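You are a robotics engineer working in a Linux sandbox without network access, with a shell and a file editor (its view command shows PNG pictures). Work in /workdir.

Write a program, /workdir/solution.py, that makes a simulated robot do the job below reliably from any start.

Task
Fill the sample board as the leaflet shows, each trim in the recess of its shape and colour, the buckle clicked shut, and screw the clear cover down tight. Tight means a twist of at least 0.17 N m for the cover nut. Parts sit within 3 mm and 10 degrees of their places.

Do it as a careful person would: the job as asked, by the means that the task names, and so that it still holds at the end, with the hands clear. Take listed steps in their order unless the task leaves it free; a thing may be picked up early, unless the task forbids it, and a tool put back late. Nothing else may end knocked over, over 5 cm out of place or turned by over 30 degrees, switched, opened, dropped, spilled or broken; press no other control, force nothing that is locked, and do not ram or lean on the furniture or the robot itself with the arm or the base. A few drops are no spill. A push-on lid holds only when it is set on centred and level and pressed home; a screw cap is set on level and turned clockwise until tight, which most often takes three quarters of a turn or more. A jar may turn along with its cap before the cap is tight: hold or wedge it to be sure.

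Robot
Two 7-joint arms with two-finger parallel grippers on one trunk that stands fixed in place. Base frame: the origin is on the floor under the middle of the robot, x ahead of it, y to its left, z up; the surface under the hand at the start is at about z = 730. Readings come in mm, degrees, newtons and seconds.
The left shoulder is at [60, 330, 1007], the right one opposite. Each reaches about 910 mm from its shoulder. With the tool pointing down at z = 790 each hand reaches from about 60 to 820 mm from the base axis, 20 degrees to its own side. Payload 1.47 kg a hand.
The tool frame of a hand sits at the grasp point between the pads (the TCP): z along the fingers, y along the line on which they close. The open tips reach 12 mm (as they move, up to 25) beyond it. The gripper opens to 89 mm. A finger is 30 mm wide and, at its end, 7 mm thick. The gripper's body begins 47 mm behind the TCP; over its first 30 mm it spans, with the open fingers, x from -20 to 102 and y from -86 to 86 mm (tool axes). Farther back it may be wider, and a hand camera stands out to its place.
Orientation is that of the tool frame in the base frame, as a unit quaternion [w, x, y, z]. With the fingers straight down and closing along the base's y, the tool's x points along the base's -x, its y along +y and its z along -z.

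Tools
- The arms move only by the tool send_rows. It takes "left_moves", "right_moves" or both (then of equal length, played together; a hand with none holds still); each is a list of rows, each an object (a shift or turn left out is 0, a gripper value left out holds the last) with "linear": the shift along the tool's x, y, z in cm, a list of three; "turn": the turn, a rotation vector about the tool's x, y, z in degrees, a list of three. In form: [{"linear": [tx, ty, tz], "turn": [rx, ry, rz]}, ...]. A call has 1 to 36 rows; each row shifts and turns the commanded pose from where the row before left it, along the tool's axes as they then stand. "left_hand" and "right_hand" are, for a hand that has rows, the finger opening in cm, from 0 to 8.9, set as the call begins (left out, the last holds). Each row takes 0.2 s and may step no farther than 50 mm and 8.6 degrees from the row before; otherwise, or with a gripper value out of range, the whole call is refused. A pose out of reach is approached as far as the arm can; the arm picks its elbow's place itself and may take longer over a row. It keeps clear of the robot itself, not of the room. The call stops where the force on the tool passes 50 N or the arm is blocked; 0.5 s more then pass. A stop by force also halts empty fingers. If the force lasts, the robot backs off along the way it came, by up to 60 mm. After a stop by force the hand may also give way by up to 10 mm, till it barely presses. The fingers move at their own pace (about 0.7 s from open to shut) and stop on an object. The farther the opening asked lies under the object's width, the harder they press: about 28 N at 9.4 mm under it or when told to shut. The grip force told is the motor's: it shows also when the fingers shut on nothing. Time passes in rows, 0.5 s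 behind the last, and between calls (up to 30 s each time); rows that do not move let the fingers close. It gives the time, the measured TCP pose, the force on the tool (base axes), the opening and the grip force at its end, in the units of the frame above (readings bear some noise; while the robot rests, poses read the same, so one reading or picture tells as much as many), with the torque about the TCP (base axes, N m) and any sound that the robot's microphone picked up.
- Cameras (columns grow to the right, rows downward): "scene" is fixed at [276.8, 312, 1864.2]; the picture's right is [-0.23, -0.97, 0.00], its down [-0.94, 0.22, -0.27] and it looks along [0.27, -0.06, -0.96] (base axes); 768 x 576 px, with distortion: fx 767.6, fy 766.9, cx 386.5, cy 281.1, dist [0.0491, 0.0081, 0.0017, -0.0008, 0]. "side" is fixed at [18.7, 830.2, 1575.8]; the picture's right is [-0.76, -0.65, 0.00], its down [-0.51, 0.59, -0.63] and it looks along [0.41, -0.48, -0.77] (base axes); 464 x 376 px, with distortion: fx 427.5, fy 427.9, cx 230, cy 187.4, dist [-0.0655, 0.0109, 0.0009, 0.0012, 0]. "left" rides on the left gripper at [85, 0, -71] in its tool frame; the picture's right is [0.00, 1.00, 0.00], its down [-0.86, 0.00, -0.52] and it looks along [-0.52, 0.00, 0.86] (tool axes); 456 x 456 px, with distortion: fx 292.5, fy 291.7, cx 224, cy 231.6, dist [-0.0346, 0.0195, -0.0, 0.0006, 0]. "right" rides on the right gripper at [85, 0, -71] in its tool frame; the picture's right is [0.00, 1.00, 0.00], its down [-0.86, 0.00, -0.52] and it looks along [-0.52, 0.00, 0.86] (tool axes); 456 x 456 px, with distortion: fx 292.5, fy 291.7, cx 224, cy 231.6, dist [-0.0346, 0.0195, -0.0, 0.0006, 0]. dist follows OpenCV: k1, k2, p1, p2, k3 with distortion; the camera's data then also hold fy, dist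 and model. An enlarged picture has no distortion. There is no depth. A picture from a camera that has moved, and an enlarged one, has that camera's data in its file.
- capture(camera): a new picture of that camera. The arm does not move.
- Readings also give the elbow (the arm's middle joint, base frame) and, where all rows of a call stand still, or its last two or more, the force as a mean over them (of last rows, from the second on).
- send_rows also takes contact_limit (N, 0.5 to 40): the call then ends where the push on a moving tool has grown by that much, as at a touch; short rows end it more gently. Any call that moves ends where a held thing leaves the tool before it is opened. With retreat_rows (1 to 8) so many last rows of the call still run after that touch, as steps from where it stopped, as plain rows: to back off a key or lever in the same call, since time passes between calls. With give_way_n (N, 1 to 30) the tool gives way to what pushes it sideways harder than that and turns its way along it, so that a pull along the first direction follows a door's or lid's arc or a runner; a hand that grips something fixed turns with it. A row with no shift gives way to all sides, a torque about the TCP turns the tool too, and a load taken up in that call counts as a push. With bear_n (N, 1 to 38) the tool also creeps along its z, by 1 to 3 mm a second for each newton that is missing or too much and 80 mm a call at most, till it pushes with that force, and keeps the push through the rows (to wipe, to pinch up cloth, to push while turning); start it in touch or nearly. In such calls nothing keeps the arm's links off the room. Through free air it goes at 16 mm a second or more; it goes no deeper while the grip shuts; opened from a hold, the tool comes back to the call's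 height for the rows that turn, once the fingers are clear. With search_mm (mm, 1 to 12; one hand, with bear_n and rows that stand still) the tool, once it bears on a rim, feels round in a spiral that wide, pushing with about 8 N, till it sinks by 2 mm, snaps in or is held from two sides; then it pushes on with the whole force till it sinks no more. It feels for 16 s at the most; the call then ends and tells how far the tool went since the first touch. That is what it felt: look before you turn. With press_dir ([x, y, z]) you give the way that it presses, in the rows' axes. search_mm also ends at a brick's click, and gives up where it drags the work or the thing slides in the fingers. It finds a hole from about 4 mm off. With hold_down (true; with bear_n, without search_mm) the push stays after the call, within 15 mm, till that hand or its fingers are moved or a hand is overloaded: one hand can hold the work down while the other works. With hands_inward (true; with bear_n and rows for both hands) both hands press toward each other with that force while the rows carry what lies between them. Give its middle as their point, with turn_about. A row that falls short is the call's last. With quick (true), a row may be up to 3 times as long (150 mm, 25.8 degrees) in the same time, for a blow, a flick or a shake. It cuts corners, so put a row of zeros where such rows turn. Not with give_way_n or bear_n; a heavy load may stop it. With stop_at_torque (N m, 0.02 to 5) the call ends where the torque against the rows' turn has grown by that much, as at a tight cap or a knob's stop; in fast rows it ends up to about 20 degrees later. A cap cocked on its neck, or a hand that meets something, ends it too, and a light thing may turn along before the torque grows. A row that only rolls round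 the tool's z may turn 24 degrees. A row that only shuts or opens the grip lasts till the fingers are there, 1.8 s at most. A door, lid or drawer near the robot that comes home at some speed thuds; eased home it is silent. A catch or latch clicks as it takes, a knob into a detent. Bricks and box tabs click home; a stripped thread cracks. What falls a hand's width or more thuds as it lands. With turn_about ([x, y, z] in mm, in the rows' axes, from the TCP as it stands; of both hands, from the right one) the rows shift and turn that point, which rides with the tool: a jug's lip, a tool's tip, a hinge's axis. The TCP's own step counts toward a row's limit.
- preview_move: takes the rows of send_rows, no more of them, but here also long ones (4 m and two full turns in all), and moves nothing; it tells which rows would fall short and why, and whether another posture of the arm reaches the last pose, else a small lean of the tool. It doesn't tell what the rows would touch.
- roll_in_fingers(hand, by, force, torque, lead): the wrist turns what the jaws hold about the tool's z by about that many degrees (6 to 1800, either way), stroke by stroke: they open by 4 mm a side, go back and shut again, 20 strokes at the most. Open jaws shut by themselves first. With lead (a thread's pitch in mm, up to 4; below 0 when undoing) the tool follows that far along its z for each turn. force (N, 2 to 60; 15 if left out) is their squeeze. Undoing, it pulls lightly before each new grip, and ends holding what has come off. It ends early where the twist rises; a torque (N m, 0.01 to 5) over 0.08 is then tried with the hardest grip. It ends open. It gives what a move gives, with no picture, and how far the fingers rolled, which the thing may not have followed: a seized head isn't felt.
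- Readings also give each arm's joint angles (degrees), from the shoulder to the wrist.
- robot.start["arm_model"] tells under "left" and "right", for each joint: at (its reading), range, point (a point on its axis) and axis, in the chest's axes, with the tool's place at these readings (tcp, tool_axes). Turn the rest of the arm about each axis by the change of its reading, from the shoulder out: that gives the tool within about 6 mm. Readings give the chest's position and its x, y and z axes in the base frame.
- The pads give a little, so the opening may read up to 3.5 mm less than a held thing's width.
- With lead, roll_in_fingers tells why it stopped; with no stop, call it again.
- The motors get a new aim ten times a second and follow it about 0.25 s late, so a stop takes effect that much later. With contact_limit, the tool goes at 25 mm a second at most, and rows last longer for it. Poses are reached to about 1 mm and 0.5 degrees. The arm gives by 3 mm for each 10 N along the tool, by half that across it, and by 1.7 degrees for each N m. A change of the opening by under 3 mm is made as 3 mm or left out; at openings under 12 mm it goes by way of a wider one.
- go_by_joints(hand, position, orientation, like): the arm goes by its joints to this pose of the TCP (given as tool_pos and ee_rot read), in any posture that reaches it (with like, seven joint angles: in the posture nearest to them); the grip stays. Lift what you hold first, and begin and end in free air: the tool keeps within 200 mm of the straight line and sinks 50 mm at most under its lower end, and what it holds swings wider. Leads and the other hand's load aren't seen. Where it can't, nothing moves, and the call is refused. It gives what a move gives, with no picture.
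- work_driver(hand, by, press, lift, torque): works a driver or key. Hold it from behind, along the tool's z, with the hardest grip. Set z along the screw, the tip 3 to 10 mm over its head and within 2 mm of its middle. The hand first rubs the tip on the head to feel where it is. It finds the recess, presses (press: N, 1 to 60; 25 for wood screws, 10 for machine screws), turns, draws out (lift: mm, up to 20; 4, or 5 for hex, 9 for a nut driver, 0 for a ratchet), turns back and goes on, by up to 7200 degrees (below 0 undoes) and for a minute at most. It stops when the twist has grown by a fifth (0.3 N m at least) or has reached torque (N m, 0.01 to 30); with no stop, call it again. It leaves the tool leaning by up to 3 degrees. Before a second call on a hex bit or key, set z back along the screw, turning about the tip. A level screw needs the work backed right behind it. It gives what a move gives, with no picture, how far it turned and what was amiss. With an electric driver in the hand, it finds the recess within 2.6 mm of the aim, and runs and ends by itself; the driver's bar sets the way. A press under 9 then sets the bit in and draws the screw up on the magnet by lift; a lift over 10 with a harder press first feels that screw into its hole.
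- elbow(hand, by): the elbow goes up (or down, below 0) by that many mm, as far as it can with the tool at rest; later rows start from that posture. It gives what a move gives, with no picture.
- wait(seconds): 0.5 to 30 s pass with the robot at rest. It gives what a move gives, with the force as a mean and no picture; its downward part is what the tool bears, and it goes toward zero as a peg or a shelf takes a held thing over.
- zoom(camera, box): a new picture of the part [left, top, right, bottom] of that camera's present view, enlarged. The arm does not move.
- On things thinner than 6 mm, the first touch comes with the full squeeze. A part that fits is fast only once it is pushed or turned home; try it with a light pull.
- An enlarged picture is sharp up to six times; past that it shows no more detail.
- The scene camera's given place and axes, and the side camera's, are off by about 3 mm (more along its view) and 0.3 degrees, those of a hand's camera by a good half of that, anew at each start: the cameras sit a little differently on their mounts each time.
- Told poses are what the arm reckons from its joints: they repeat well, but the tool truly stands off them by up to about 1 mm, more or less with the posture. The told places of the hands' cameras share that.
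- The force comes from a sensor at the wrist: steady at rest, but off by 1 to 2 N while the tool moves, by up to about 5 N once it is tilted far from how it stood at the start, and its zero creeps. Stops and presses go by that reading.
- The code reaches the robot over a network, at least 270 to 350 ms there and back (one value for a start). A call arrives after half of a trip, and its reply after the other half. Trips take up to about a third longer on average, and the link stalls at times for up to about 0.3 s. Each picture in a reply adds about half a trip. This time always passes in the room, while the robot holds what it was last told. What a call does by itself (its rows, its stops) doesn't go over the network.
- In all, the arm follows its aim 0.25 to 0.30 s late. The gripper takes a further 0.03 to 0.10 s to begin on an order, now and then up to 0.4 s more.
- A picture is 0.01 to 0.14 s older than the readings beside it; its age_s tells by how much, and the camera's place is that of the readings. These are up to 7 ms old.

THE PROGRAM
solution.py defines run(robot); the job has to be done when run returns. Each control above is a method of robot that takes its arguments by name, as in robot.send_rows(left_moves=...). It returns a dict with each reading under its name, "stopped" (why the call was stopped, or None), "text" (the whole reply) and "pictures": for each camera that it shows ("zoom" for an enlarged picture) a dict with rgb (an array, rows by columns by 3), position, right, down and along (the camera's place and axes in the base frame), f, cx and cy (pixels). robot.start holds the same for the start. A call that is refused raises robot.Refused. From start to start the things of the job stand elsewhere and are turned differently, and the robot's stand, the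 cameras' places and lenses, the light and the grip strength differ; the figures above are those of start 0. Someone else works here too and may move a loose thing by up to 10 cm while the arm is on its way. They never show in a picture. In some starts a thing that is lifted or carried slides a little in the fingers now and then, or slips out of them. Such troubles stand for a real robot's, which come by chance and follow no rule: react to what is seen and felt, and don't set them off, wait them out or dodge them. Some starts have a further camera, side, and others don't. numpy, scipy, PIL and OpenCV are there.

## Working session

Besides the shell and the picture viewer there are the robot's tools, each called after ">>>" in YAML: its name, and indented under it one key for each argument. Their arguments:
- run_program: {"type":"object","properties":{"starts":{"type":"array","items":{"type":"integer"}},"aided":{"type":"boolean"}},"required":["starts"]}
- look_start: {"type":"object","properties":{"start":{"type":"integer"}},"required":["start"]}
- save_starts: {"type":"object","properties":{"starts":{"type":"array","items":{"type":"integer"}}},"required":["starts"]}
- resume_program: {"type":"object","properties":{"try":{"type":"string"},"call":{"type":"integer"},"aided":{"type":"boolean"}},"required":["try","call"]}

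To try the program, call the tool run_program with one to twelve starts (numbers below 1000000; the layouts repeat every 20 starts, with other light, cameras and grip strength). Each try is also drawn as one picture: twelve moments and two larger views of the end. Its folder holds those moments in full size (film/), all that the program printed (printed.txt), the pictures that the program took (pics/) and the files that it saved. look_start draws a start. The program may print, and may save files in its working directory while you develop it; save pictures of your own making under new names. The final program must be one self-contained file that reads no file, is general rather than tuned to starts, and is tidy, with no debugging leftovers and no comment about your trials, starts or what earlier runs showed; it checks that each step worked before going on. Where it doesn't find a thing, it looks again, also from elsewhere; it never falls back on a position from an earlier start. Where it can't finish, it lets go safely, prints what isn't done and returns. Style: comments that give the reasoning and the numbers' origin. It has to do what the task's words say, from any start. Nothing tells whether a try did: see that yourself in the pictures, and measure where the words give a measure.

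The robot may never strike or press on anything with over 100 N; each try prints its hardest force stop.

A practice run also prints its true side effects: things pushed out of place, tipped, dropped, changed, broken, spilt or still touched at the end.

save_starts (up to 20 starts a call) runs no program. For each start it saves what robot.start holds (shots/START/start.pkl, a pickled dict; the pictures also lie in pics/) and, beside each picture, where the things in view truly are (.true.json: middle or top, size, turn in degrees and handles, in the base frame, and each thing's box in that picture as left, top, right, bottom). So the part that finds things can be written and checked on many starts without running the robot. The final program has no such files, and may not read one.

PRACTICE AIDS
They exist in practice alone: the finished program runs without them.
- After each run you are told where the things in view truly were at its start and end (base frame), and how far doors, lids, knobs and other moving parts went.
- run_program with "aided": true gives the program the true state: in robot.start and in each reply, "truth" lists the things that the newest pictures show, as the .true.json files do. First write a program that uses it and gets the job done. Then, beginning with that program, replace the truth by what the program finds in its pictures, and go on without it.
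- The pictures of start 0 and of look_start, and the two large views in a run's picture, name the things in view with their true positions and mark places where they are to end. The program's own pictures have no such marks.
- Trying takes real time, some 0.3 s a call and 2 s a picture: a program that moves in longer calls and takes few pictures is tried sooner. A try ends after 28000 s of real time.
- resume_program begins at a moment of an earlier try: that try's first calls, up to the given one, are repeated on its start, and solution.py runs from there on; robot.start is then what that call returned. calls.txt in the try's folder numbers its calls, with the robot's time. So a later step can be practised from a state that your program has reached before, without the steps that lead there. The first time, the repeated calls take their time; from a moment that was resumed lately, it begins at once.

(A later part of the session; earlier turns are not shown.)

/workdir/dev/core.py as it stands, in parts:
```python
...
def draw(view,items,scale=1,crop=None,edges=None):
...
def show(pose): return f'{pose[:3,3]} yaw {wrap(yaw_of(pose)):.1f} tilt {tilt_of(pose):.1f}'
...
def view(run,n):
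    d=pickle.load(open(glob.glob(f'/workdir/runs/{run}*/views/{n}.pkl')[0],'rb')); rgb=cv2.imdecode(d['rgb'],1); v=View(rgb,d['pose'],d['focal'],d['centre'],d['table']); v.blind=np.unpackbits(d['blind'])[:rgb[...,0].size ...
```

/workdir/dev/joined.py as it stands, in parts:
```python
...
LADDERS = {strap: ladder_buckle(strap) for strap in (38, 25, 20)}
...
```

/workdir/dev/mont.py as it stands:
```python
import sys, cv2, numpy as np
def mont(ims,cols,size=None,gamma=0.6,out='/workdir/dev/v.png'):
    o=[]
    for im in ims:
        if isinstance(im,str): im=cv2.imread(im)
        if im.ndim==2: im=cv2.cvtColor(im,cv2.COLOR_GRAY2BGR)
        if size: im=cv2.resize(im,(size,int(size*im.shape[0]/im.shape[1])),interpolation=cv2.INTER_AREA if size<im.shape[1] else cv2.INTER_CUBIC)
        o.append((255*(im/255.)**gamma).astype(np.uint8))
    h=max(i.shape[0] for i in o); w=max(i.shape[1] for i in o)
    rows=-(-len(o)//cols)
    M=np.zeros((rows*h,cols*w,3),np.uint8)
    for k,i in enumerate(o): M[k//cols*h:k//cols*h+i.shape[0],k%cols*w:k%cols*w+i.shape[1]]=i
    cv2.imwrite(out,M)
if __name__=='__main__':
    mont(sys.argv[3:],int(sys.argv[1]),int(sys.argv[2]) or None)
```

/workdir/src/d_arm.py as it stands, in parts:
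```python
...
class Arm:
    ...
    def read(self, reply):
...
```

```bash
cd /workdir && cat dev/e_buckle.py dev/e_cover.py dev/core.py dev/h0.py; ls dev runs | head -100
```

```text
def experiment(robot):
    arm=setup(robot)['left']; B=level(515,300,0,-90)
    go(arm,shift(z=150)@B@turn(z=-90)@DOWN)
    v=keep('board',arm.look()); f=refine([v],BOARD,B,(10,10,.1,0,0,5),3,edges=recess_edges); B=f.pose; log('board',show(B),f.support)
    t={t.name:t for t in trims()}['buckle socket']
    held=pick(arm,SOCKET,level(396,-77,0,-79),0,0,'socket')
    B,S=place(arm,B,t,held,'socket')
    held=pick(arm,PLUG,level(633.85,-69,12.3,-88.6),0,0,'plug',dx=20)
    front=S@shift(19.85+22.8+3,0,3.2); front=level(*front[:2,3],16,yaw_of(S))
    go(arm,shift(z=15)@front@inv(held),100)
    held=inhand(arm,PLUG,held,'plug_over')
    v=keep('both',arm.look(apply(S,(35,0,5)),60)); f=refine([v],SOCKET,S,(3,3,.2,0,0,5)); S=f.pose; log('socket',show(S),f.support)
    front=S@shift(19.85+22.8+3,0,3.2); front=level(*front[:2,3],16,yaw_of(S))
    arm.move(shift(z=4)@front@inv(held)); ok=arm.move(shift(z=-3)@front@inv(held),pace=1,contact_limit=2); log(ok,'touch',show(inv(S)@arm.pose@held))
    arm.move(shift(z=1)@arm.aim); log(show(inv(S)@arm.pose@held))
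    ok=arm.move(arm.aim@shift(23.5),pace=2,contact_limit=2); log(ok,(inv(S)@arm.pose@held)[:3,3],arm.force)
    for k in range(3):
        ok=arm.move(arm.aim@shift(1),pace=2,contact_limit=15); log(ok,(inv(S)@arm.pose@held)[:3,3],arm.force,arm.moment,words(arm))
    arm.grip(40); arm.move(shift(z=40)@arm.aim)
    def measure(n):
        v=keep(n,arm.look(apply(S,(12,0,5)),50)); a=best_fit([v],SOCKET,S,(3,3,.3,0,3,5)); v.blind|=v.mask(apply(a.pose,s) for s in SOCKET.solids); b=best_fit([v],PLUG,a.pose@shift(19,0,3.3),(5,3,.3,0,0,5)); log(n,show(a.pose),a.support,'plug',show(inv(a.pose)@b.pose),b.support); return a.pose,b.pose
    S,P=measure('started')
    L=(inv(S)@P)[0,3]+22.8+19.85; S0=level(*S[:2,3],13,yaw_of(S))
    at=lambda g: S0@shift(-19.85+g/2,0,3+2+tip_reach(g))@turn(z=-90)@DOWN
    arm.move(shift(z=30)@at(L),gap=L+8); ok=arm.move(at(L),pace=3,contact_limit=5); state(f'astride {ok}',arm)
    save(arm,B=B,S=S)
    for g in (L+2,L-2,L-6,L-12):
        arm.move(at(max(min(g,L),58.5)),gap=g); state(f'squeeze {g}',arm); log(words(arm)); keep(f'sq{int(round(L-g))}',arm.look(apply(S,(12,0,5)),50))
    arm.grip(68); arm.move(shift(z=40)@arm.aim); measure('shut')
    # cover
    C=level(539,604,0,3)
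    for k,yaw in enumerate((90,180,270)):
        go(arm,shift(z=140)@C@turn(z=yaw)@DOWN,gap=89); keep(f'cover{k}',arm.look(),tool=arm.pose)
        for j,p in enumerate(((137,96,3),(-137,-96,3),(0,0,12))):
            v=arm.look(apply(C,p),25)
            if v.shows(apply(C,p)): keep(f'cover{k}_{j}',v,tool=arm.pose)
    save(arm,B=B,S=S)
def tiles(arm):
    w,h=arm.camera.whole.size; V=[]
    for a,b in itertools.product((0,.5),(0,.35)):
        v=arm.camera.window(a*w,b*h,(a+.5)*w,(b+.5)*h); v.blind=v.mask(apply(arm.pose,s) for s in finger_solids(arm.gap,1.5)+[box((-38, 38), (-55, 55), (-60, -45))]); V.append(v)
    return V
def experiment(robot):
    arm=setup(robot)['left']; B=level(514.3,299.5,0,-90.1); F=[]
    for yaw in (0,180):
        go(arm,shift(z=190)@B@turn(z=yaw)@DOWN); f=refine(tiles(arm),BOARD,B,(5,5,1,0,0,3)); F.append(f.pose); log(show(f.pose),f.support)
    B=between(*F,.5); d=arm.pose[:3,:3].T@(B[:3,3]-F[1][:3,3]); w=np.degrees(np.cross((0,0,1),d)/(190-15-8)); log(w)
    arm.camera.error=inv(arm.mount)@shift(z=8)@turn(*w)@shift(z=-8)@arm.mount@arm.camera.error
    C=level(539,604,0,3); G=shift(z=KNOB.free+24.8)@turn(z=180)@DOWN
    go(arm,shift(z=160)@C@G); f=refine(tiles(arm),COVER,C,(5,5,1,0,0,3)); C=f.pose; log('cover',show(C),yaw_of(C),f.support)
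    arm.move(shift(z=25)@C@G,gap=40); arm.move(C@G,pace=4,contact_limit=5)
    f=refine([keep('knob',arm.look(apply(C,(0,0,18)),25))],KNOB,C,(3,3,.3,0,0,0)); log('knob',show(f.pose),f.support)
    arm.grip(0); held=inv(arm.pose)@C; state('grip',arm); log(arm.text)
    def fit(n,held):
        V=tiles(arm); keep(n,arm.look(),tool=arm.pose,held=held); f=refine(V,COVER,arm.pose@held,(.3,.3,.3,1,3,3),2,arm.pose[:3,:3]); new=inv(arm.pose)@f.pose; log(n,new[:3,3],rotation_of(new@inv(held)),f.support); return new
    fit('gripped',held); arm.move(shift(z=70)@arm.aim,pace=10); state('lift',arm); held=fit('lifted',held)
    goal=B@shift(z=POST_TOP)@inv(held)
    go(arm,shift(z=22)@goal,100,pace=25); state('over',arm); held=fit('over',held); goal=B@shift(z=POST_TOP)@inv(held)
    arm.move(shift(z=16)@goal); ok=arm.move(shift(z=-2)@goal,pace=1,contact_limit=3); log(ok,show(inv(B)@arm.pose@held)); state('set',arm)
    arm.grip(40); arm.move(shift(z=140)@arm.aim); V=tiles(arm); keep('done',arm.look()); f=refine(V,COVER,B@shift(z=POST_TOP),ANY_WAY); log('result',show(inv(B)@f.pose),f.support)
    held=pick(arm,NUT,level(370.6,275.4,0,180),0,0,'nut')
    S=B@shift(*STUDS[1]); goal=level(*S[:2,3],STUD_TOP,180)@inv(held); go(arm,shift(z=22)@goal,115)
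    held=inhand(arm,NUT,held,'nut_over'); v=arm.look(apply(S,(0,0,45)),30); v.blind|=v.mask(apply(arm.pose@held,s) for s in NUT.solids); keep('stud',v,S=S)
    f=best_fit([v],Shape(STUD.solids,[lathe((r,44)) for r in (3.9,5.9)]),S,(3,3,.3,0,0,0),1,reach=1.); log('stud',f.pose[:3,3]-S[:3,3],f.support); S=f.pose
    goal=level(*S[:2,3],STUD_TOP,180)@inv(held); arm.move(shift(z=3)@goal); ok=arm.move(shift(z=-12)@goal,pace=1,contact_limit=3); log(ok,show(inv(S)@arm.pose@held)); state('on',arm)
    save(arm,B=B,S=S,held=held); keep('on',arm.look(apply(S,(0,0,52)),25))
    for k in range(4):
        r=arm.read(robot.roll_in_fingers(hand='left',by=1080,lead=1,torque=.25)); log(words(arm),show(inv(S)@arm.pose@held),r['stopped'],[k for k in r if not k.startswith(('left','right'))]); state('rolled',arm); keep(f'roll{k}',arm.look(apply(S,(0,0,52)),25))
import glob,sys,pickle,json,time
sys.path.insert(0,'/workdir/dev')
exec(compile(''.join(open(f).read() for f in sorted(glob.glob('/workdir/src/*.py'))),'/workdir/dev/joined.py','exec'))
open('/workdir/dev/joined.py','w').write(''.join(open(f).read() for f in sorted(glob.glob('/workdir/src/*.py'))))
from mont import mont
np.set_printoptions(precision=2,suppress=True,linewidth=200)
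def draw(view,items,scale=1,crop=None,edges=None):
    im=(255*(view.rgb/255.)**.6).astype(np.uint8)[:,:,::-1]; o=np.zeros(2)
    if crop is not None:
        c=view.project(crop[0]); r=int(crop[1]/view.pixel_size(crop[0])); o=np.rint(c)-r
        im=cv2.getRectSubPix(np.ascontiguousarray(im),(2*r+1,2*r+1),tuple(np.rint(c))); scale=crop[2]/(2*r+1)
    im=cv2.resize(im,None,fx=scale,fy=scale,interpolation=cv2.INTER_CUBIC if scale>1 else cv2.INTER_AREA)
    for shape,pose in items:
        p,n=(edges or visible_edges)(view,shape,pose)
        for u in (view.project(apply(pose,p))-o+.5)*scale-.5:
            if abs(u).max()<1e4: cv2.circle(im,tuple(np.rint(u*16).astype(int)),14,(0,0,255),-1,cv2.LINE_AA,4)
    return im
def show(pose): return f'{pose[:3,3]} yaw {wrap(yaw_of(pose)):.1f} tilt {tilt_of(pose):.1f}'
def oldview(run,name):
    pic=list(pickle.load(open(f'/workdir/runs/{run}/{name}.pkl','rb'))['pictures'].values())[0]
    D0=np.load('/workdir/dev/ba.npy')[:6]+np.array([0,.517,-.856,0,0,0])*5.8
    T=shift(*(pic['position']-[0,0,730])); T[:3,:3]=Rotation.from_matrix(np.array([pic['right'],pic['down'],pic['along']]).T).as_matrix()
    return View(pic['rgb'],T@shift(*D0[:3])@turn(*D0[3:]),pic['f'],(pic['cx'],pic['cy']))
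def load(run,name):
    d=pickle.load(open(f'/workdir/runs/{run}/{name}.pkl','rb')); v=View(d['rgb'],d['pose'],d['focal'],d['centre'],d.get('table',np.float32((-.44,4.35,.03)))); v.blind=d['blind']; v.d=d; return v
def blinded(view,im):
    c,_=cv2.findContours(cv2.resize(view.blind.astype(np.uint8),im.shape[1::-1],interpolation=cv2.INTER_NEAREST),cv2.RETR_LIST,cv2.CHAIN_APPROX_SIMPLE)
    return cv2.drawContours(np.ascontiguousarray(im),c,-1,(0,255,255),1)

def view(run,n):
    d=pickle.load(open(glob.glob(f'/workdir/runs/{run}*/views/{n}.pkl')[0],'rb')); rgb=cv2.imdecode(d['rgb'],1); v=View(rgb,d['pose'],d['focal'],d['centre'],d['table']); v.blind=np.unpackbits(d['blind'])[:rgb[...,0].size].reshape(rgb.shape[:2])>0; v.d=d; return v

# ---- dev harness
import pickle, time, os, traceback
np.set_printoptions(precision=2,suppress=True,linewidth=200)
LOG=[None]
def log(*a):
    if LOG[0] is None: LOG[0]=open('log.txt','w')
    print(*a,file=LOG[0],flush=True)
def show(pose): return f'{pose[:3,3]} yaw {wrap(yaw_of(pose)):.1f} tilt {tilt_of(pose):.1f}'
def keep(name,view,**kw):
    pickle.dump(dict(rgb=view.rgb,pose=view.pose,focal=view.focal,centre=view.centre,blind=view.blind,table=view.table,**kw),open(name+'.pkl','wb')); return view
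def state(tag,arm): log(tag,show(arm.pose@DOWN),'err',arm.pose[:3,3]-arm.aim[:3,3],'gap',arm.gap,'F',arm.force,'M',arm.moment)
def words(arm): return ' | '.join(l for l in arm.text.splitlines() if not l.startswith(('left_','right_','chest','left joints allow','right joints allow')))
def go(arm,goal,z=100,**kw):
    a,b=arm.aim.copy(),goal.copy(); a[2,3]=max(z,a[2,3]); b[2,3]=max(z,b[2,3])
    arm.move(*arm.route(a,b),goal,**kw)
def run(robot):
    try: experiment(robot)
    except Exception: log(traceback.format_exc())
    print(' '*3000)
def best_fit(views,shape,pose,freedom=ON_FLOOR,spread=3,**kw):
    return max((refine(views,shape,shift(x,y)@pose,freedom,**kw) for x in (0,-spread,spread) for y in (0,-spread,spread)),key=lambda f:f.support)
def pick(arm,shape,pose,flip,floor,name,squeeze=10,dx=0):
    w=shape.widths[0]; G=shift(dx,0,shape.free+tip_reach(w-1))@turn(z=flip)@DOWN
    go(arm,shift(z=45)@pose@G,110,gap=w+12)
    v=keep(name+'_hover',arm.look(apply(pose,shape.middle),shape.radius+10),tool=arm.pose); f=best_fit([v],shape,pose,(10,10,.7,0,0,20)); log('fit',name,show(f.pose),f.support)
    P=f.pose; arm.move(shift(z=15)@P@G); ok=arm.move(P@G,pace=4,contact_limit=6); state(f'down {ok}',arm); v=keep(name+'_pre',arm.look(apply(P,shape.middle),shape.radius+6),tool=arm.pose); f=best_fit([v],shape,P,(3,3,.5,0,0,5),1,reach=1.); P=f.pose; log('pre',show(P),f.support)
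    arm.grip(max(w-squeeze,0)); held=inv(arm.pose)@P
    arm.move(shift(z=30)@arm.aim)
    return inhand(arm,shape,held,name+'_lift')
def inhand(arm,shape,held,name):
    P=arm.pose@held; v=keep(name,arm.look(apply(P,shape.middle),shape.radius+6),tool=arm.pose,held=held)
    v.blind[:]=False; f=max((refine([v],shape,arm.pose@shift(x)@held,(3,1,.05,.5,.3,3),1.,arm.pose[:3,:3]) for x in (0,-1,1)),key=lambda f:f.support); new=inv(arm.pose)@f.pose
    log('inhand',name,held[:3,3],'->',new[:3,3],rotation_of(new@inv(held)),round(f.support,2)); return new
def track(arm,B,seat,hide,name,rad=70):
    v=arm.look(apply(B@seat,(0,0,3)),rad)
    for sh,P in hide: v.blind|=cv2.dilate(v.mask(apply(P,s) for s in sh.solids).astype(np.uint8),disc(5))>0
    keep(name,v,tool=arm.pose,B=B); f=best_fit([v],BOARD,B,(3,3,.15,0,0,1),reach=1.5,edges=recess_edges); log('track',(f.pose@seat)[:3,3]-(B@seat)[:3,3],show(f.pose),round(f.support,2)); return f.pose
def setup(robot):
    arms={}
    for side,sg in (('left',1),('right',-1)):
        arm=arms[side]=Arm(robot,side); log('cal start',arm.calibrate(),arm.camera.error[:3,3],rotation_of(arm.camera.error))
        arm.unfold(arm.linkage.from_polar(sg*70,330,320,180))
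    return arms

def place(arm,B,t,held,n):
    sh=t.shape
    go(arm,shift(z=23)@B@t.seat@inv(held),100)
    held=inhand(arm,sh,held,n+'_over'); B=track(arm,B,t.seat,[(sh,arm.pose@held)],n+'_track')
    goal=B@t.seat@inv(held)
    for k in (0,.9,-.9):
        goal=B@t.seat@inv(held)@shift(k); arm.move(shift(z=6)@goal); ok=arm.move(shift(z=-2)@goal,pace=1,contact_limit=3); at=(inv(B@t.seat)@arm.pose@held)[:3,3]; log(ok,'part at',at)
        if at[2]<1.2: break
    arm.grip(sh.widths[0]+7); arm.move(shift(z=40)@arm.aim)
    v=keep(n+'_done',arm.look(apply(B@t.seat,sh.middle),45),B=B); f=refine([v],sh,B@t.seat,(3,3,1,5,5,5)); log('result',show(inv(B@t.seat)@f.pose),f.support)
    return B,f.pose
def save(arm,**kw): pickle.dump(dict(error=arm.camera.error,aim=arm.aim,**kw),open('st.pkl','wb'))
def restore(robot,run,start=0,side='left'):
    now=robot.start; robot.start=pickle.load(open(f'/workdir/shots/{start}/start.pkl','rb')); arm=Arm(robot,side); d=pickle.load(open(f'/workdir/runs/{run}/st.pkl','rb'))
    arm.read(robot.wait(seconds=.5)); arm.aim=d['aim']; arm.camera.error=d['error']; return arm,d
dev:
ba.npy
ba.py
build.sh
c1.py
c2.py
c3.py
c4.py
c5.py
c6.py
c7.py
c8.py
col.py
core.py
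dims.py
dims2.py
e1.py
e_buckle.py
e_cover.py
ext.py
fing.npy
fing.py
fing2.py
fing3.py
geo.py
h0.py
h1.py
joined.py
k.py
lib0.py
m0.png
m1.png
m2.png
m3.png
m4.png
mont.py
orthos.npy
parts.py
rec.py
see.py
t1.py
t2.py
t3.py
tog.pkl
tr.py
v.png
v1.png

runs:
002_start0
003_start0
004_start0
005_start0
007_start0
007_start2
007_start8
008_start0
009_start0
010_start0
011_start0
012_start0
013_start0
014_start0
015_start0
016_start0
017_start20
018_start21
018_start24
018_start25
018_start26
018_start27
018_start33
018_start34
018_start35
018_start37
018_start38
019_start0
020_start0
```

```bash
cd /workdir; grep -n "38 mm ladder" runs/020_start0/log.txt | head -30; ls runs/020_start0
```

```text
72: 229   434  measure 38 mm ladder buckle left [505.52  67.08  18.18] yaw -88.6 tilt 0.0 moved [-0.03  0.58 -0.82] truth err [-0.48 -0.92 -0.82] -1 tilt 0 sup [0.62, 0.72, 0.83] view 76
73: 234   441  take 38 mm ladder buckle polar [-31. 517.  45. 302.  -0.  -0.] gap 54.900000000000006 42.8 held [ 0.26  0.   26.94] to [527.07 332.63  11.49] yaw -90.1 tilt 0.0 sup [0.95] view 77
77: 250   477  measure 38 mm ladder buckle left [526.11 301.56  15.97] yaw -93.3 tilt 9.4 moved [-0.57  0.68  0.91] truth err [ 0.05 -0.79 -0.09] -0 tilt 9 sup [0.55, 0.5, 0.51, 0.78] view 80
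79: 255   490 SETBACK in take the 38 mm ladder buckle is not in the hand as it should be
80: 255   490 the 38 mm ladder buckle is not in the hand as it should be
82: 270   522 SETBACK in measure the 38 mm ladder buckle is not where it was
83: 270   522 the 38 mm ladder buckle is not where it was
85: 285   556 SETBACK in measure the 38 mm ladder buckle is not where it was
86: 285   556 the 38 mm ladder buckle is not where it was
88: 299   588 SETBACK in measure the 38 mm ladder buckle is not where it was
89: 299   588 the 38 mm ladder buckle is not where it was
91: 313   620  measure 38 mm ladder buckle left [525.67 309.3   14.6 ] yaw -93.1 tilt 9.0 moved [-0.47  0.76 -0.44] truth err [-0.33 -0.08 -0.44] -0 tilt 9 sup [0.54, 0.48, 0.49, 0.78] view 93
92: 318   630  take 38 mm ladder buckle polar [ -2. 466.  37. 269.  -0.   0.] gap 54.900000000000006 42.8 held [-0.62  0.   23.44] to [345. 445.   0.] yaw 157.0 tilt 0.0 sup [0.92] view 94
calls.txt
film
film.png
log.txt
pics
printed.txt
solution.py
views
```

View /workdir/start0/pics/000_scene.png

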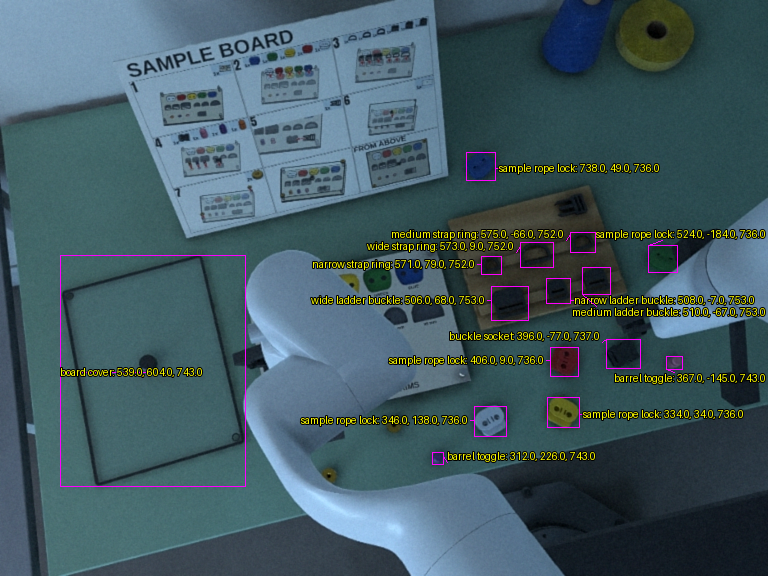

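```bash
cd /workdir && sed -n 72,95p runs/020_start0/log.txt | cut -c1-220; cat > dev/d1.py <<'E'
exec(open('/workdir/dev/core.py').read())
ims=[]
for n in (78,80,81,82,83,84):
    v=view('020',n); p=v.d['poses'].get('38 mm ladder buckle'); print(n,v.size,None if p is None else show(p))
    if v.size[0]>1000: ims.append(draw(v,[],crop=(np.array([520,250,15.]),200,500)))
    else: ims.append(cv2.resize(draw(v,[(LADDERS[38],p)] if p is not None else []),(500,500)))
mont(ims,3)
E
python3 dev/d1.py; cat dev/mont.py
```

```text
 229   434  measure 38 mm ladder buckle left [505.52  67.08  18.18] yaw -88.6 tilt 0.0 moved [-0.03  0.58 -0.82] truth err [-0.48 -0.92 -0.82] -1 tilt 0 sup [0.62, 0.72, 0.83] view 76
 234   441  take 38 mm ladder buckle polar [-31. 517.  45. 302.  -0.  -0.] gap 54.900000000000006 42.8 held [ 0.26  0.   26.94] to [527.07 332.63  11.49] yaw -90.1 tilt 0.0 sup [0.95] view 77
 235   445 !! stopped send_rows stopped in row 14 (left hand): the held thing left the tool; the commanded pose is now the measured one
 235   445 the left hand did not get where it should
 246   452 survey [515.23 298.47   0.01] yaw -90.1 tilt 0.0 missing [] sup [0.8, 0.79, 0.73, 0.68] view 78
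 250   477  measure 38 mm ladder buckle left [526.11 301.56  15.97] yaw -93.3 tilt 9.4 moved [-0.57  0.68  0.91] truth err [ 0.05 -0.79 -0.09] -0 tilt 9 sup [0.55, 0.5, 0.51, 0.78] view 80
 255   490 !! stopped send_rows stopped in row 2 (left hand): the held thing left the tool; the commanded pose is now the measured one
 255   490 SETBACK in take the 38 mm ladder buckle is not in the hand as it should be
 255   490 the 38 mm ladder buckle is not in the hand as it should be
 266   498 survey [515.26 298.49  -0.01] yaw -90.1 tilt 0.0 missing [] sup [0.79, 0.78, 0.73, 0.67] view 82
 270   522 SETBACK in measure the 38 mm ladder buckle is not where it was
 270   522 the 38 mm ladder buckle is not where it was
 280   530 survey [515.25 298.5    0.02] yaw -90.1 tilt 0.0 missing [] sup [0.78, 0.83, 0.73, 0.68] view 85
 285   556 SETBACK in measure the 38 mm ladder buckle is not where it was
 285   556 the 38 mm ladder buckle is not where it was
 295   564 survey [515.24 298.5    0.03] yaw -90.1 tilt 0.0 missing [] sup [0.8, 0.8, 0.73, 0.68] view 88
 299   588 SETBACK in measure the 38 mm ladder buckle is not where it was
 299   588 the 38 mm ladder buckle is not where it was
 309   596 survey [515.24 298.5    0.02] yaw -90.1 tilt 0.0 missing [] sup [0.79, 0.8, 0.72, 0.68] view 91
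 313   620  measure 38 mm ladder buckle left [525.67 309.3   14.6 ] yaw -93.1 tilt 9.0 moved [-0.47  0.76 -0.44] truth err [-0.33 -0.08 -0.44] -0 tilt 9 sup [0.54, 0.48, 0.49, 0.78] view 93
 318   630  take 38 mm ladder buckle polar [ -2. 466.  37. 269.  -0.   0.] gap 54.900000000000006 42.8 held [-0.62  0.   23.44] to [345. 445.   0.] yaw 157.0 tilt 0.0 sup [0.92] view 94
 321   638   lower [ 0.09 -0.01  2.44] F [-0.1  1.1  1. ]
 328   653  measure 25 mm ladder buckle left [509.25 -67.94  17.98] yaw -88.5 tilt 0.0 moved [ 0.32  0.28 -1.02] truth err [-0.75 -0.94 -1.02] -1 tilt 0 sup [0.61, 0.8, 0.88] view 96
 333   661  take 25 mm ladder buckle polar [-42. 600.  45. 313.  -0.  -0.] gap 47.75 35.5 held [-0.15  0.   27.66] to [527.33 378.48  12.02] yaw -90.1 tilt 0.0 sup [0.95] view 97
78 [2304 1728] None
80 [456 456] [526.61 301.53  15.  ] yaw -91.6 tilt 0.0
81 [456 456] [526.11 301.56  15.97] yaw -93.3 tilt 9.4
82 [2304 1728] None
83 [456 456] [525.66 331.69  15.  ] yaw -87.6 tilt 0.0
84 [456 456] [525.66 331.69  15.  ] yaw -87.6 tilt 0.0
import sys, cv2, numpy as np
def mont(ims,cols,size=None,gamma=0.6,out='/workdir/dev/v.png'):
    o=[]
    for im in ims:
        if isinstance(im,str): im=cv2.imread(im)
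        if im.ndim==2: im=cv2.cvtColor(im,cv2.COLOR_GRAY2BGR)
        if size: im=cv2.resize(im,(size,int(size*im.shape[0]/im.shape[1])),interpolation=cv2.INTER_AREA if size<im.shape[1] else cv2.INTER_CUBIC)
        o.append((255*(im/255.)**gamma).astype(np.uint8))
    h=max(i.shape[0] for i in o); w=max(i.shape[1] for i in o)
    rows=-(-len(o)//cols)
    M=np.zeros((rows*h,cols*w,3),np.uint8)
    for k,i in enumerate(o): M[k//cols*h:k//cols*h+i.shape[0],k%cols*w:k%cols*w+i.shape[1]]=i
    cv2.imwrite(out,M)
if __name__=='__main__':
    mont(sys.argv[3:],int(sys.argv[1]),int(sys.argv[2]) or None)
```

View /workdir/dev/v.png

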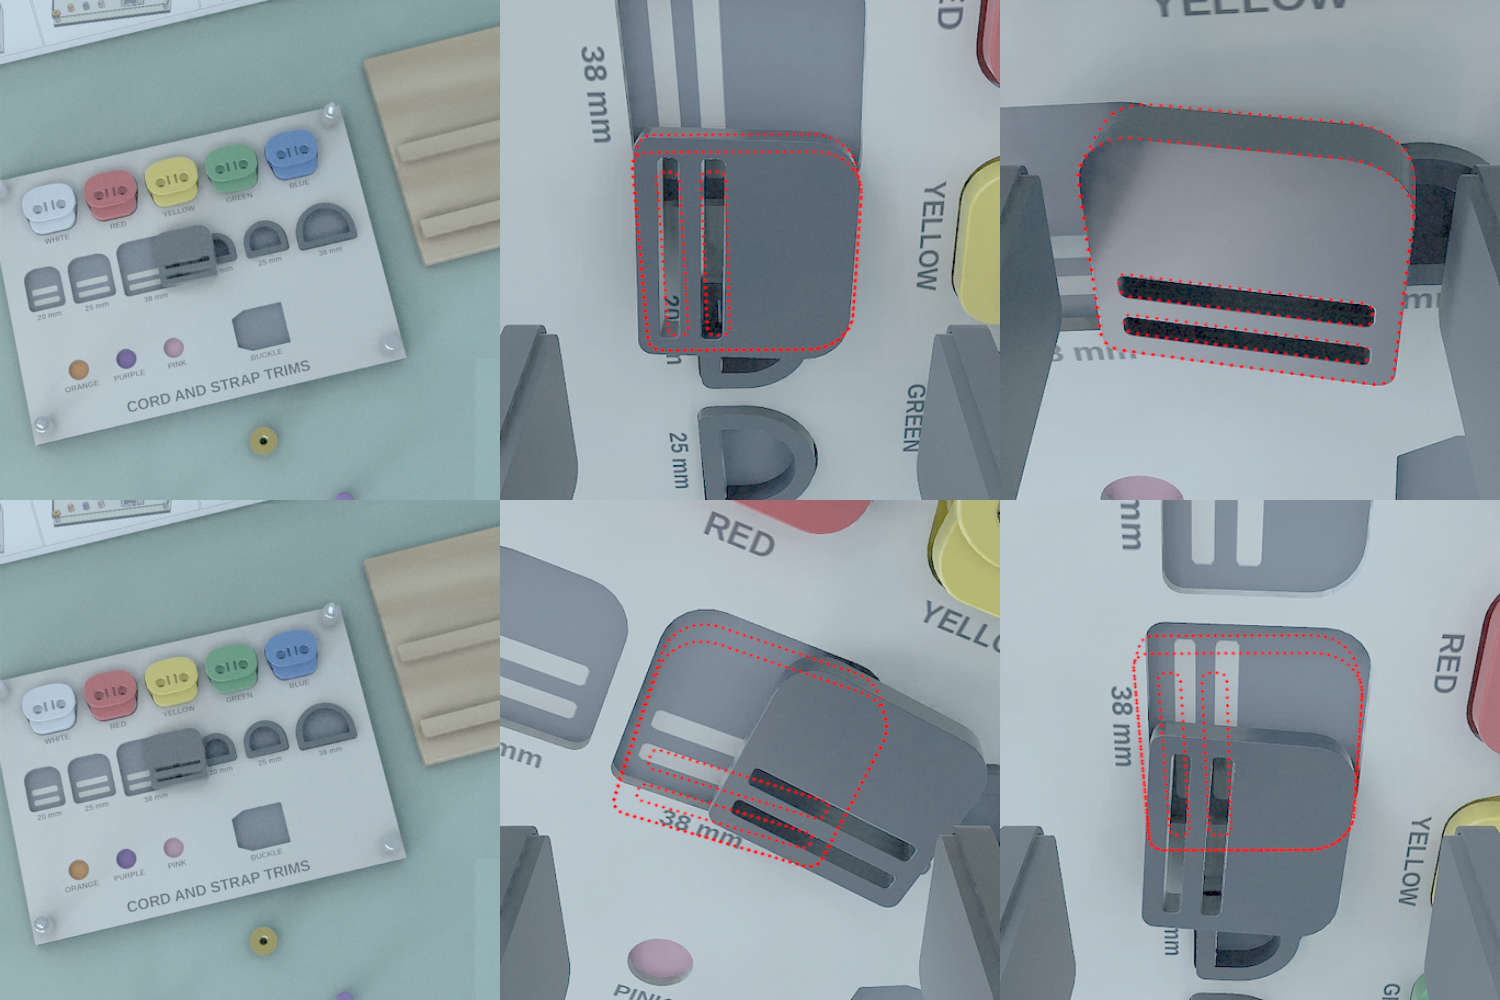

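```bash
cd /workdir && grep -n -E "hold|lower|SEATED|NOT|track" runs/020_start0/log.txt | cut -c1-170 | sed 's/  */ /g' | sed -n 21,100p
```

```text
36: 130 263 SEATED red rope lock [ 0.45 0.26 -0.83] yaw -0.5 tilt 2.4 truth err [-0.31 -0.85 -1.99] -1 tilt 0 sup [0.8] view 39
39: 141 286 hold [ 0.11 0.01 -0.01] [-0.07 -0.34 0.15] truth err [-0.37 -0.5 -0.44] -0 tilt 0 sup [0.73] view 43
40: 142 286 track [-0.19 0.23 0.58] -0.11 sup [0.95] view 44
41: 144 291 lower [ 1.03 -0.14 -0.01] F [-0.1 0. 0.6]
42: 149 298 track [ 0.1 -0.35 -0.52] 0.09 sup [0.88] view 46
43: 149 298 SEATED white rope lock [-0.18 0.5 -0.19] yaw -0.5 tilt 1.6 truth err [-0.15 -0.5 -1.3 ] -1 tilt 0 sup [0.83] view 46
46: 160 319 hold [ 0.35 -0.03 0.01] [ 0.18 0.07 -0.18] truth err [-0.41 -0.39 -0.1 ] 0 tilt 0 sup [0.83] view 50
47: 161 319 track [-0.09 0.61 0.44] -0.04 sup [0.87] view 51
48: 163 324 lower [0.1 0.1 1.18] F [-0.2 0.2 0.1]
49: 168 332 track [ 0.19 -0.43 -0.31] 0.1 sup [0.86] view 53
50: 168 332 SEATED 38 mm strap ring [ 0.2 0.12 -0.34] yaw 0.2 tilt 0.8 truth err [-0.01 -0.7 -0.87] 0 tilt 0 sup [0.79] view 53
53: 179 351 hold [ 0.16 0.11 -0. ] [ 0.01 -0.14 -0.83] truth err [ 0.2 -0.61 -0.6 ] 1 tilt 0 sup [0.83] view 57
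54: 180 351 track [0.11 0.48 0.41] -0.11 sup [0.9] view 58
55: 182 356 lower [0.44 0. 2.61] F [-0.3 0.4 0.3]
56: 187 364 track [-0.49 -0.49 -0.33] -0.39 sup [0.72] view 60
57: 187 364 NOT seated 25 mm strap ring [0.16 1.18 1.3 ] yaw -0.3 tilt 7.1 truth err [-0.78 -0.66 -1.17] 0 tilt 7 sup [0.9] view 60
60: 198 380 hold [-0.15 0.32 0.01] [-0.21 0.19 -0.01] truth err [-0.4 -1.21 -1.32] -1 tilt 7 sup [0.5] view 64
61: 199 380 track [0.58 0.45 0.43] 0.4 sup [0.91] view 65
62: 201 386 lower [0.45 0.26 2.39] F [0. 0.2 0.5]
63: 206 393 track [ 0.08 -0.19 -0.38] -0.01 sup [0.64] view 67
64: 206 393 SEATED 25 mm strap ring [-0.31 -0.36 -0.63] yaw 1.6 tilt 0.8 truth err [-0.27 -0.93 -1.03] 1 tilt 0 sup [0.76] view 67
67: 217 412 hold [-0.11 0.14 0.01] [ 0.05 0. -0.8 ] truth err [-0.05 0.09 0.28] 1 tilt 0 sup [0.81] view 71
68: 218 412 track [-0.2 0.28 0.42] -0.03 sup [0.88] view 72
69: 220 417 lower [-0.08 0.01 0.28] F [0. 0.6 0.6]
70: 225 425 track [ 0.03 -0.37 -0.53] -0.05 sup [0.76] view 74
71: 225 425 SEATED 20 mm strap ring [ 0.23 0.07 -0.33] yaw 0.0 tilt 1.1 truth err [-0.01 -0.54 -0.84] 1 tilt 0 sup [0.79] view 74
93: 321 638 lower [ 0.09 -0.01 2.44] F [-0.1 1.1 1. ]
96: 335 666 hold [0.13 0.01 0.01] [ 0.07 0.16 -0.17] truth err [-0.01 -0.26 -0.86] 0 tilt 0 sup [0.8] view 98
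97: 336 666 track [-0.44 1.44 -0.04] -0.01 sup [0.86] view 99
98: 338 672 lower [ 0.7 -0.43 -0.45] F [-0.1 0.2 0.7]
99: 343 679 track [ 0.18 -0.42 -0.37] 0.03 sup [0.81] view 101
100: 343 679 SEATED 25 mm ladder buckle [ 0.04 0.72 -0.4 ] yaw -0.1 tilt 0.3 truth err [-0.21 -0.55 -0.8 ] -0 tilt 0 sup [0.89] view 101
103: 354 702 hold [0.31 0.01 0.01] [ 0.07 0.22 -0.05] truth err [-0.64 -0.32 -0.63] 0 tilt 0 sup [0.79] view 105
104: 355 702 track [-0.33 0.48 0.28] -0.13 sup [0.86] view 106
105: 357 708 lower [ 0.08 -0.96 -0.69] F [-0.1 0.7 0.8]
106: 362 715 track [ 0.11 -0.8 -0.56] 0.04 sup [0.74] view 108
107: 362 715 SEATED 20 mm ladder buckle [ 0.24 -0.21 -0.69] yaw 0.4 tilt 1.1 truth err [-0.38 -0.98 -1.37] 0 tilt 0 sup [0.78] view 108
110: 373 740 hold [ 0.03 -0.06 0. ] [ 0.17 -0.03 0.06] truth err [-0.52 -0.69 -0.87] -0 tilt 90 sup [0.79] view 112
111: 374 740 track [0.61 0.22 0.57] 0.08 sup [0.82] view 113
112: 376 745 lower [ 0.52 -0.38 2.43] F [-0.5 0.4 1.1]
113: 381 752 track [-0.07 -0.73 -0.21] 0.01 sup [0.82] view 115
114: 381 752 NOT seated buckle socket [-0.05 2.69 1.91] yaw 0.6 tilt 7.7 truth err [-0.19 -1.13 -0.72] 1 tilt 91 sup [0.76] view 115
117: 392 771 hold [0.72 0.02 0. ] [-0.51 0. 1.13] truth err [-1.13 -1.03 -1.55] -1 tilt 91 sup [0.61] view 119
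118: 393 771 track [-0.27 0.91 0.11] -0.08 sup [0.88] view 120
119: 395 777 lower [-0.02 -0.28 1.03] F [-0.2 0.3 0.2]
120: 400 784 track [ 0.49 -0.32 0.38] 0.29 sup [0.9] view 122
121: 400 784 SEATED buckle socket [-0.42 -0.32 -0.45] yaw 0.2 tilt 0.3 truth err [-0.07 -0.12 -0.53] 0 tilt 90 sup [0.79] view 122
124: 412 820 hold [-0.08 0.01 -0.01] [0.14 0.11 0. ] truth err [ 0.2 -0.79 -0.82] -1 tilt 0 sup [0.72] view 126
125: 413 820 track [-0.12 0.68 -0.11] -0.23 sup [0.96] view 127
126: 415 825 lower [ 0.21 -0.19 -0.94] F [0. 0. 0.9]
127: 420 832 track [ 0.21 -0.67 -0.79] 0.03 sup [0.77] view 129
128: 420 832 SEATED pink toggle [-0.04 -0.29 -0.18] yaw 2.0 tilt 0.8 truth err [-0.11 -1.34 -0.91] 1 tilt 0 sup [0.83] view 129
131: 432 866 hold [-0.03 0.01 -0.01] [0.13 0.17 0. ] truth err [-0.18 -1.23 -0.38] 18 tilt 0 sup [0.75] view 133
132: 433 866 track [-0.34 0.25 0.81] -0.03 sup [0.95] view 134
133: 435 872 lower [ 0.27 -0.23 -0.92] F [-0.3 0.4 0.4]
134: 440 879 track [ 0.16 -0.03 0.04] -0.09 sup [0.78] view 136
135: 440 879 NOT seated purple toggle [ 0.05 0.03 -0.68] yaw 161.2 tilt 0.7 truth err [-0.88 -0.31 -0.56] -1 tilt 0 sup [0.88] view 136
138: 451 905 hold [-0.49 -0.02 -0.01] [ 0.12 0.17 -0. ] truth err [ 0.05 -1.4 -1.05] 1 tilt 0 sup [0.77] view 140
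139: 452 905 track [-0.21 0.15 0.1 ] 0.06 sup [0.96] view 141
140: 454 911 lower [ 0.38 0.07 -1. ] F [-0.2 0.3 2.7]
141: 459 918 track [ 0.46 -0.37 -0.69] 0.0 sup [0.86] view 143
142: 459 918 SEATED purple toggle [-0.35 -0.1 -0.21] yaw 0.1 tilt 0.5 truth err [ 0.11 -1.07 -0.68] -0 tilt 0 sup [0.92] view 143
145: 470 948 hold [-0.47 -0. -0.01] [0.16 0.13 0. ] truth err [-0.69 -0.61 -0.12] -0 tilt 0 sup [0.77] view 147
146: 471 948 track [-0.29 0.66 0.49] 0.0 sup [0.92] view 148
147: 473 954 lower [ 0.04 -0.2 1.11] F [-0.1 0.2 0.2]
148: 478 961 track [ 0.32 -0.95 -0.75] 0.01 sup [0.92] view 150
149: 478 961 SEATED orange toggle [-0.33 -0.13 -0.13] yaw 2.1 tilt 0.9 truth err [ 0.23 -1.31 -0.87] 2 tilt 0 sup [0.95] view 150
```

```bash
cd /workdir && for r in 015 016; do echo == $r; awk '/^def experiment/{p=1} p' runs/${r}_start0/solution.py | cut -c1-330; done; cut -c1-200 runs/016_start0/log.txt | sed 's/  */ /g' | head -60
```

```text
== 015
def experiment(robot):
    arm,d=restore(robot,'012_start0'); S,held=d['S'],d['held']; arm.aim=arm.pose; home=arm.pose
    def probe(n):
        arm.aim=arm.pose; arm.grip(32); arm.move(*arm.route(arm.aim,home)); keep(n,arm.look(apply(S,(0,0,52)),17))
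    probe('p0')
    for k,kw in enumerate((dict(torque=.25,force=60),dict(torque=.25,force=60,lead=.1),dict(torque=.35,force=60,lead=.1),dict(torque=.5,force=60,lead=.1),dict(torque=.8,force=60,lead=.1))):
        r=arm.read(robot.roll_in_fingers(hand='left',by=180,**kw)); log(kw,words(arm),r['left_grip_force']); state('rolled',arm); probe(f'p{k+1}')
        arm.grip(0); log([l for l in arm.text.splitlines() if 'left_grip' in l],arm.gap)
        ok=arm.send([arm.aim@turn(z=j*2) for j in range(1,16)],stop_at_torque=.22); log(ok,arm.moment,words(arm))
== 016
def experiment(robot):
    arm,d=restore(robot,'012_start0'); S,held=d['S'],d['held']; arm.aim=arm.pose; home=arm.pose
    def back(dz=0):
        arm.grip(32); arm.move(*arm.route(arm.aim,shift(z=dz)@home))
    back()
    for step in (2,8,20):
        for lim in (.02,.04,.06):
            ok=arm.send([arm.aim@turn(z=j*step) for j in range(1,70//step+2)],stop_at_torque=lim); log('free',step,lim,ok); arm.move(*arm.route(arm.aim,home))
    for step,dz in ((2,0),(8,0),(20,0),(8,-2),(8,4)):
        for lim in (.2,.24,.28,.32,.38,.45):
            back(dz); arm.grip(0); a=yaw_of(arm.pose)
            ok=arm.send([arm.aim@turn(z=j*step) for j in range(1,70//step+2)],stop_at_torque=lim); log(step,dz,lim,'slipped' if ok else 'reached',round(wrap(a-yaw_of(arm.pose))),arm.moment[2],arm.gap,'heard' in arm.text)
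            if ok: break
    back(); arm.grip(0); o=[]
    for k in range(24): arm.send([arm.aim@turn(z=2.5)]); o.append((arm.moment[2],arm.gap))
    log(np.array(o).T)
free 2 0.02 True
free 2 0.04 True
free 2 0.06 True
free 8 0.02 False
free 8 0.04 True
free 8 0.06 True
free 20 0.02 False
free 20 0.04 True
free 20 0.06 True
2 0 0.2 reached 6 -0.1 21.3 False
2 0 0.24 reached 12 -0.04 21.7 False
2 0 0.28 slipped 72 0.04 21.3 False
8 0 0.2 reached 16 -0.06 21.7 False
8 0 0.24 reached 16 -0.06 21.7 False
8 0 0.28 slipped 72 0.04 21.3 False
20 0 0.2 reached 22 -0.02 21.7 False
20 0 0.24 reached 23 -0.04 21.7 False
20 0 0.28 slipped 80 0.19 21.7 False
8 -2 0.2 reached 17 -0.08 21.3 False
8 -2 0.24 reached 19 -0.05 21.7 False
8 -2 0.28 slipped 72 0.06 21.7 False
8 4 0.2 reached 19 -0.02 21.7 False
8 4 0.24 reached 18 -0.03 21.7 False
8 4 0.28 reached 21 -0.05 21.7 False
8 4 0.32 slipped 72 0.0 21.7 False
[[ 0.13 0.1 0.09 0.05 0.03 0.11 0.18 0.24 0.25 0.21 0.2 0.18 0.13 0.09 0.09 0.07 0.03 0.08 0.11 0.02 0.23 0.21 0.2 0.17]
 [22. 22. 22. 21.7 21.7 21.3 21.3 21.7 21.7 21.7 22. 22. 22. 22. 22. 21.7 21.7 21.3 21.3 21.7 21.7 21.7 22. 22. ]]
```

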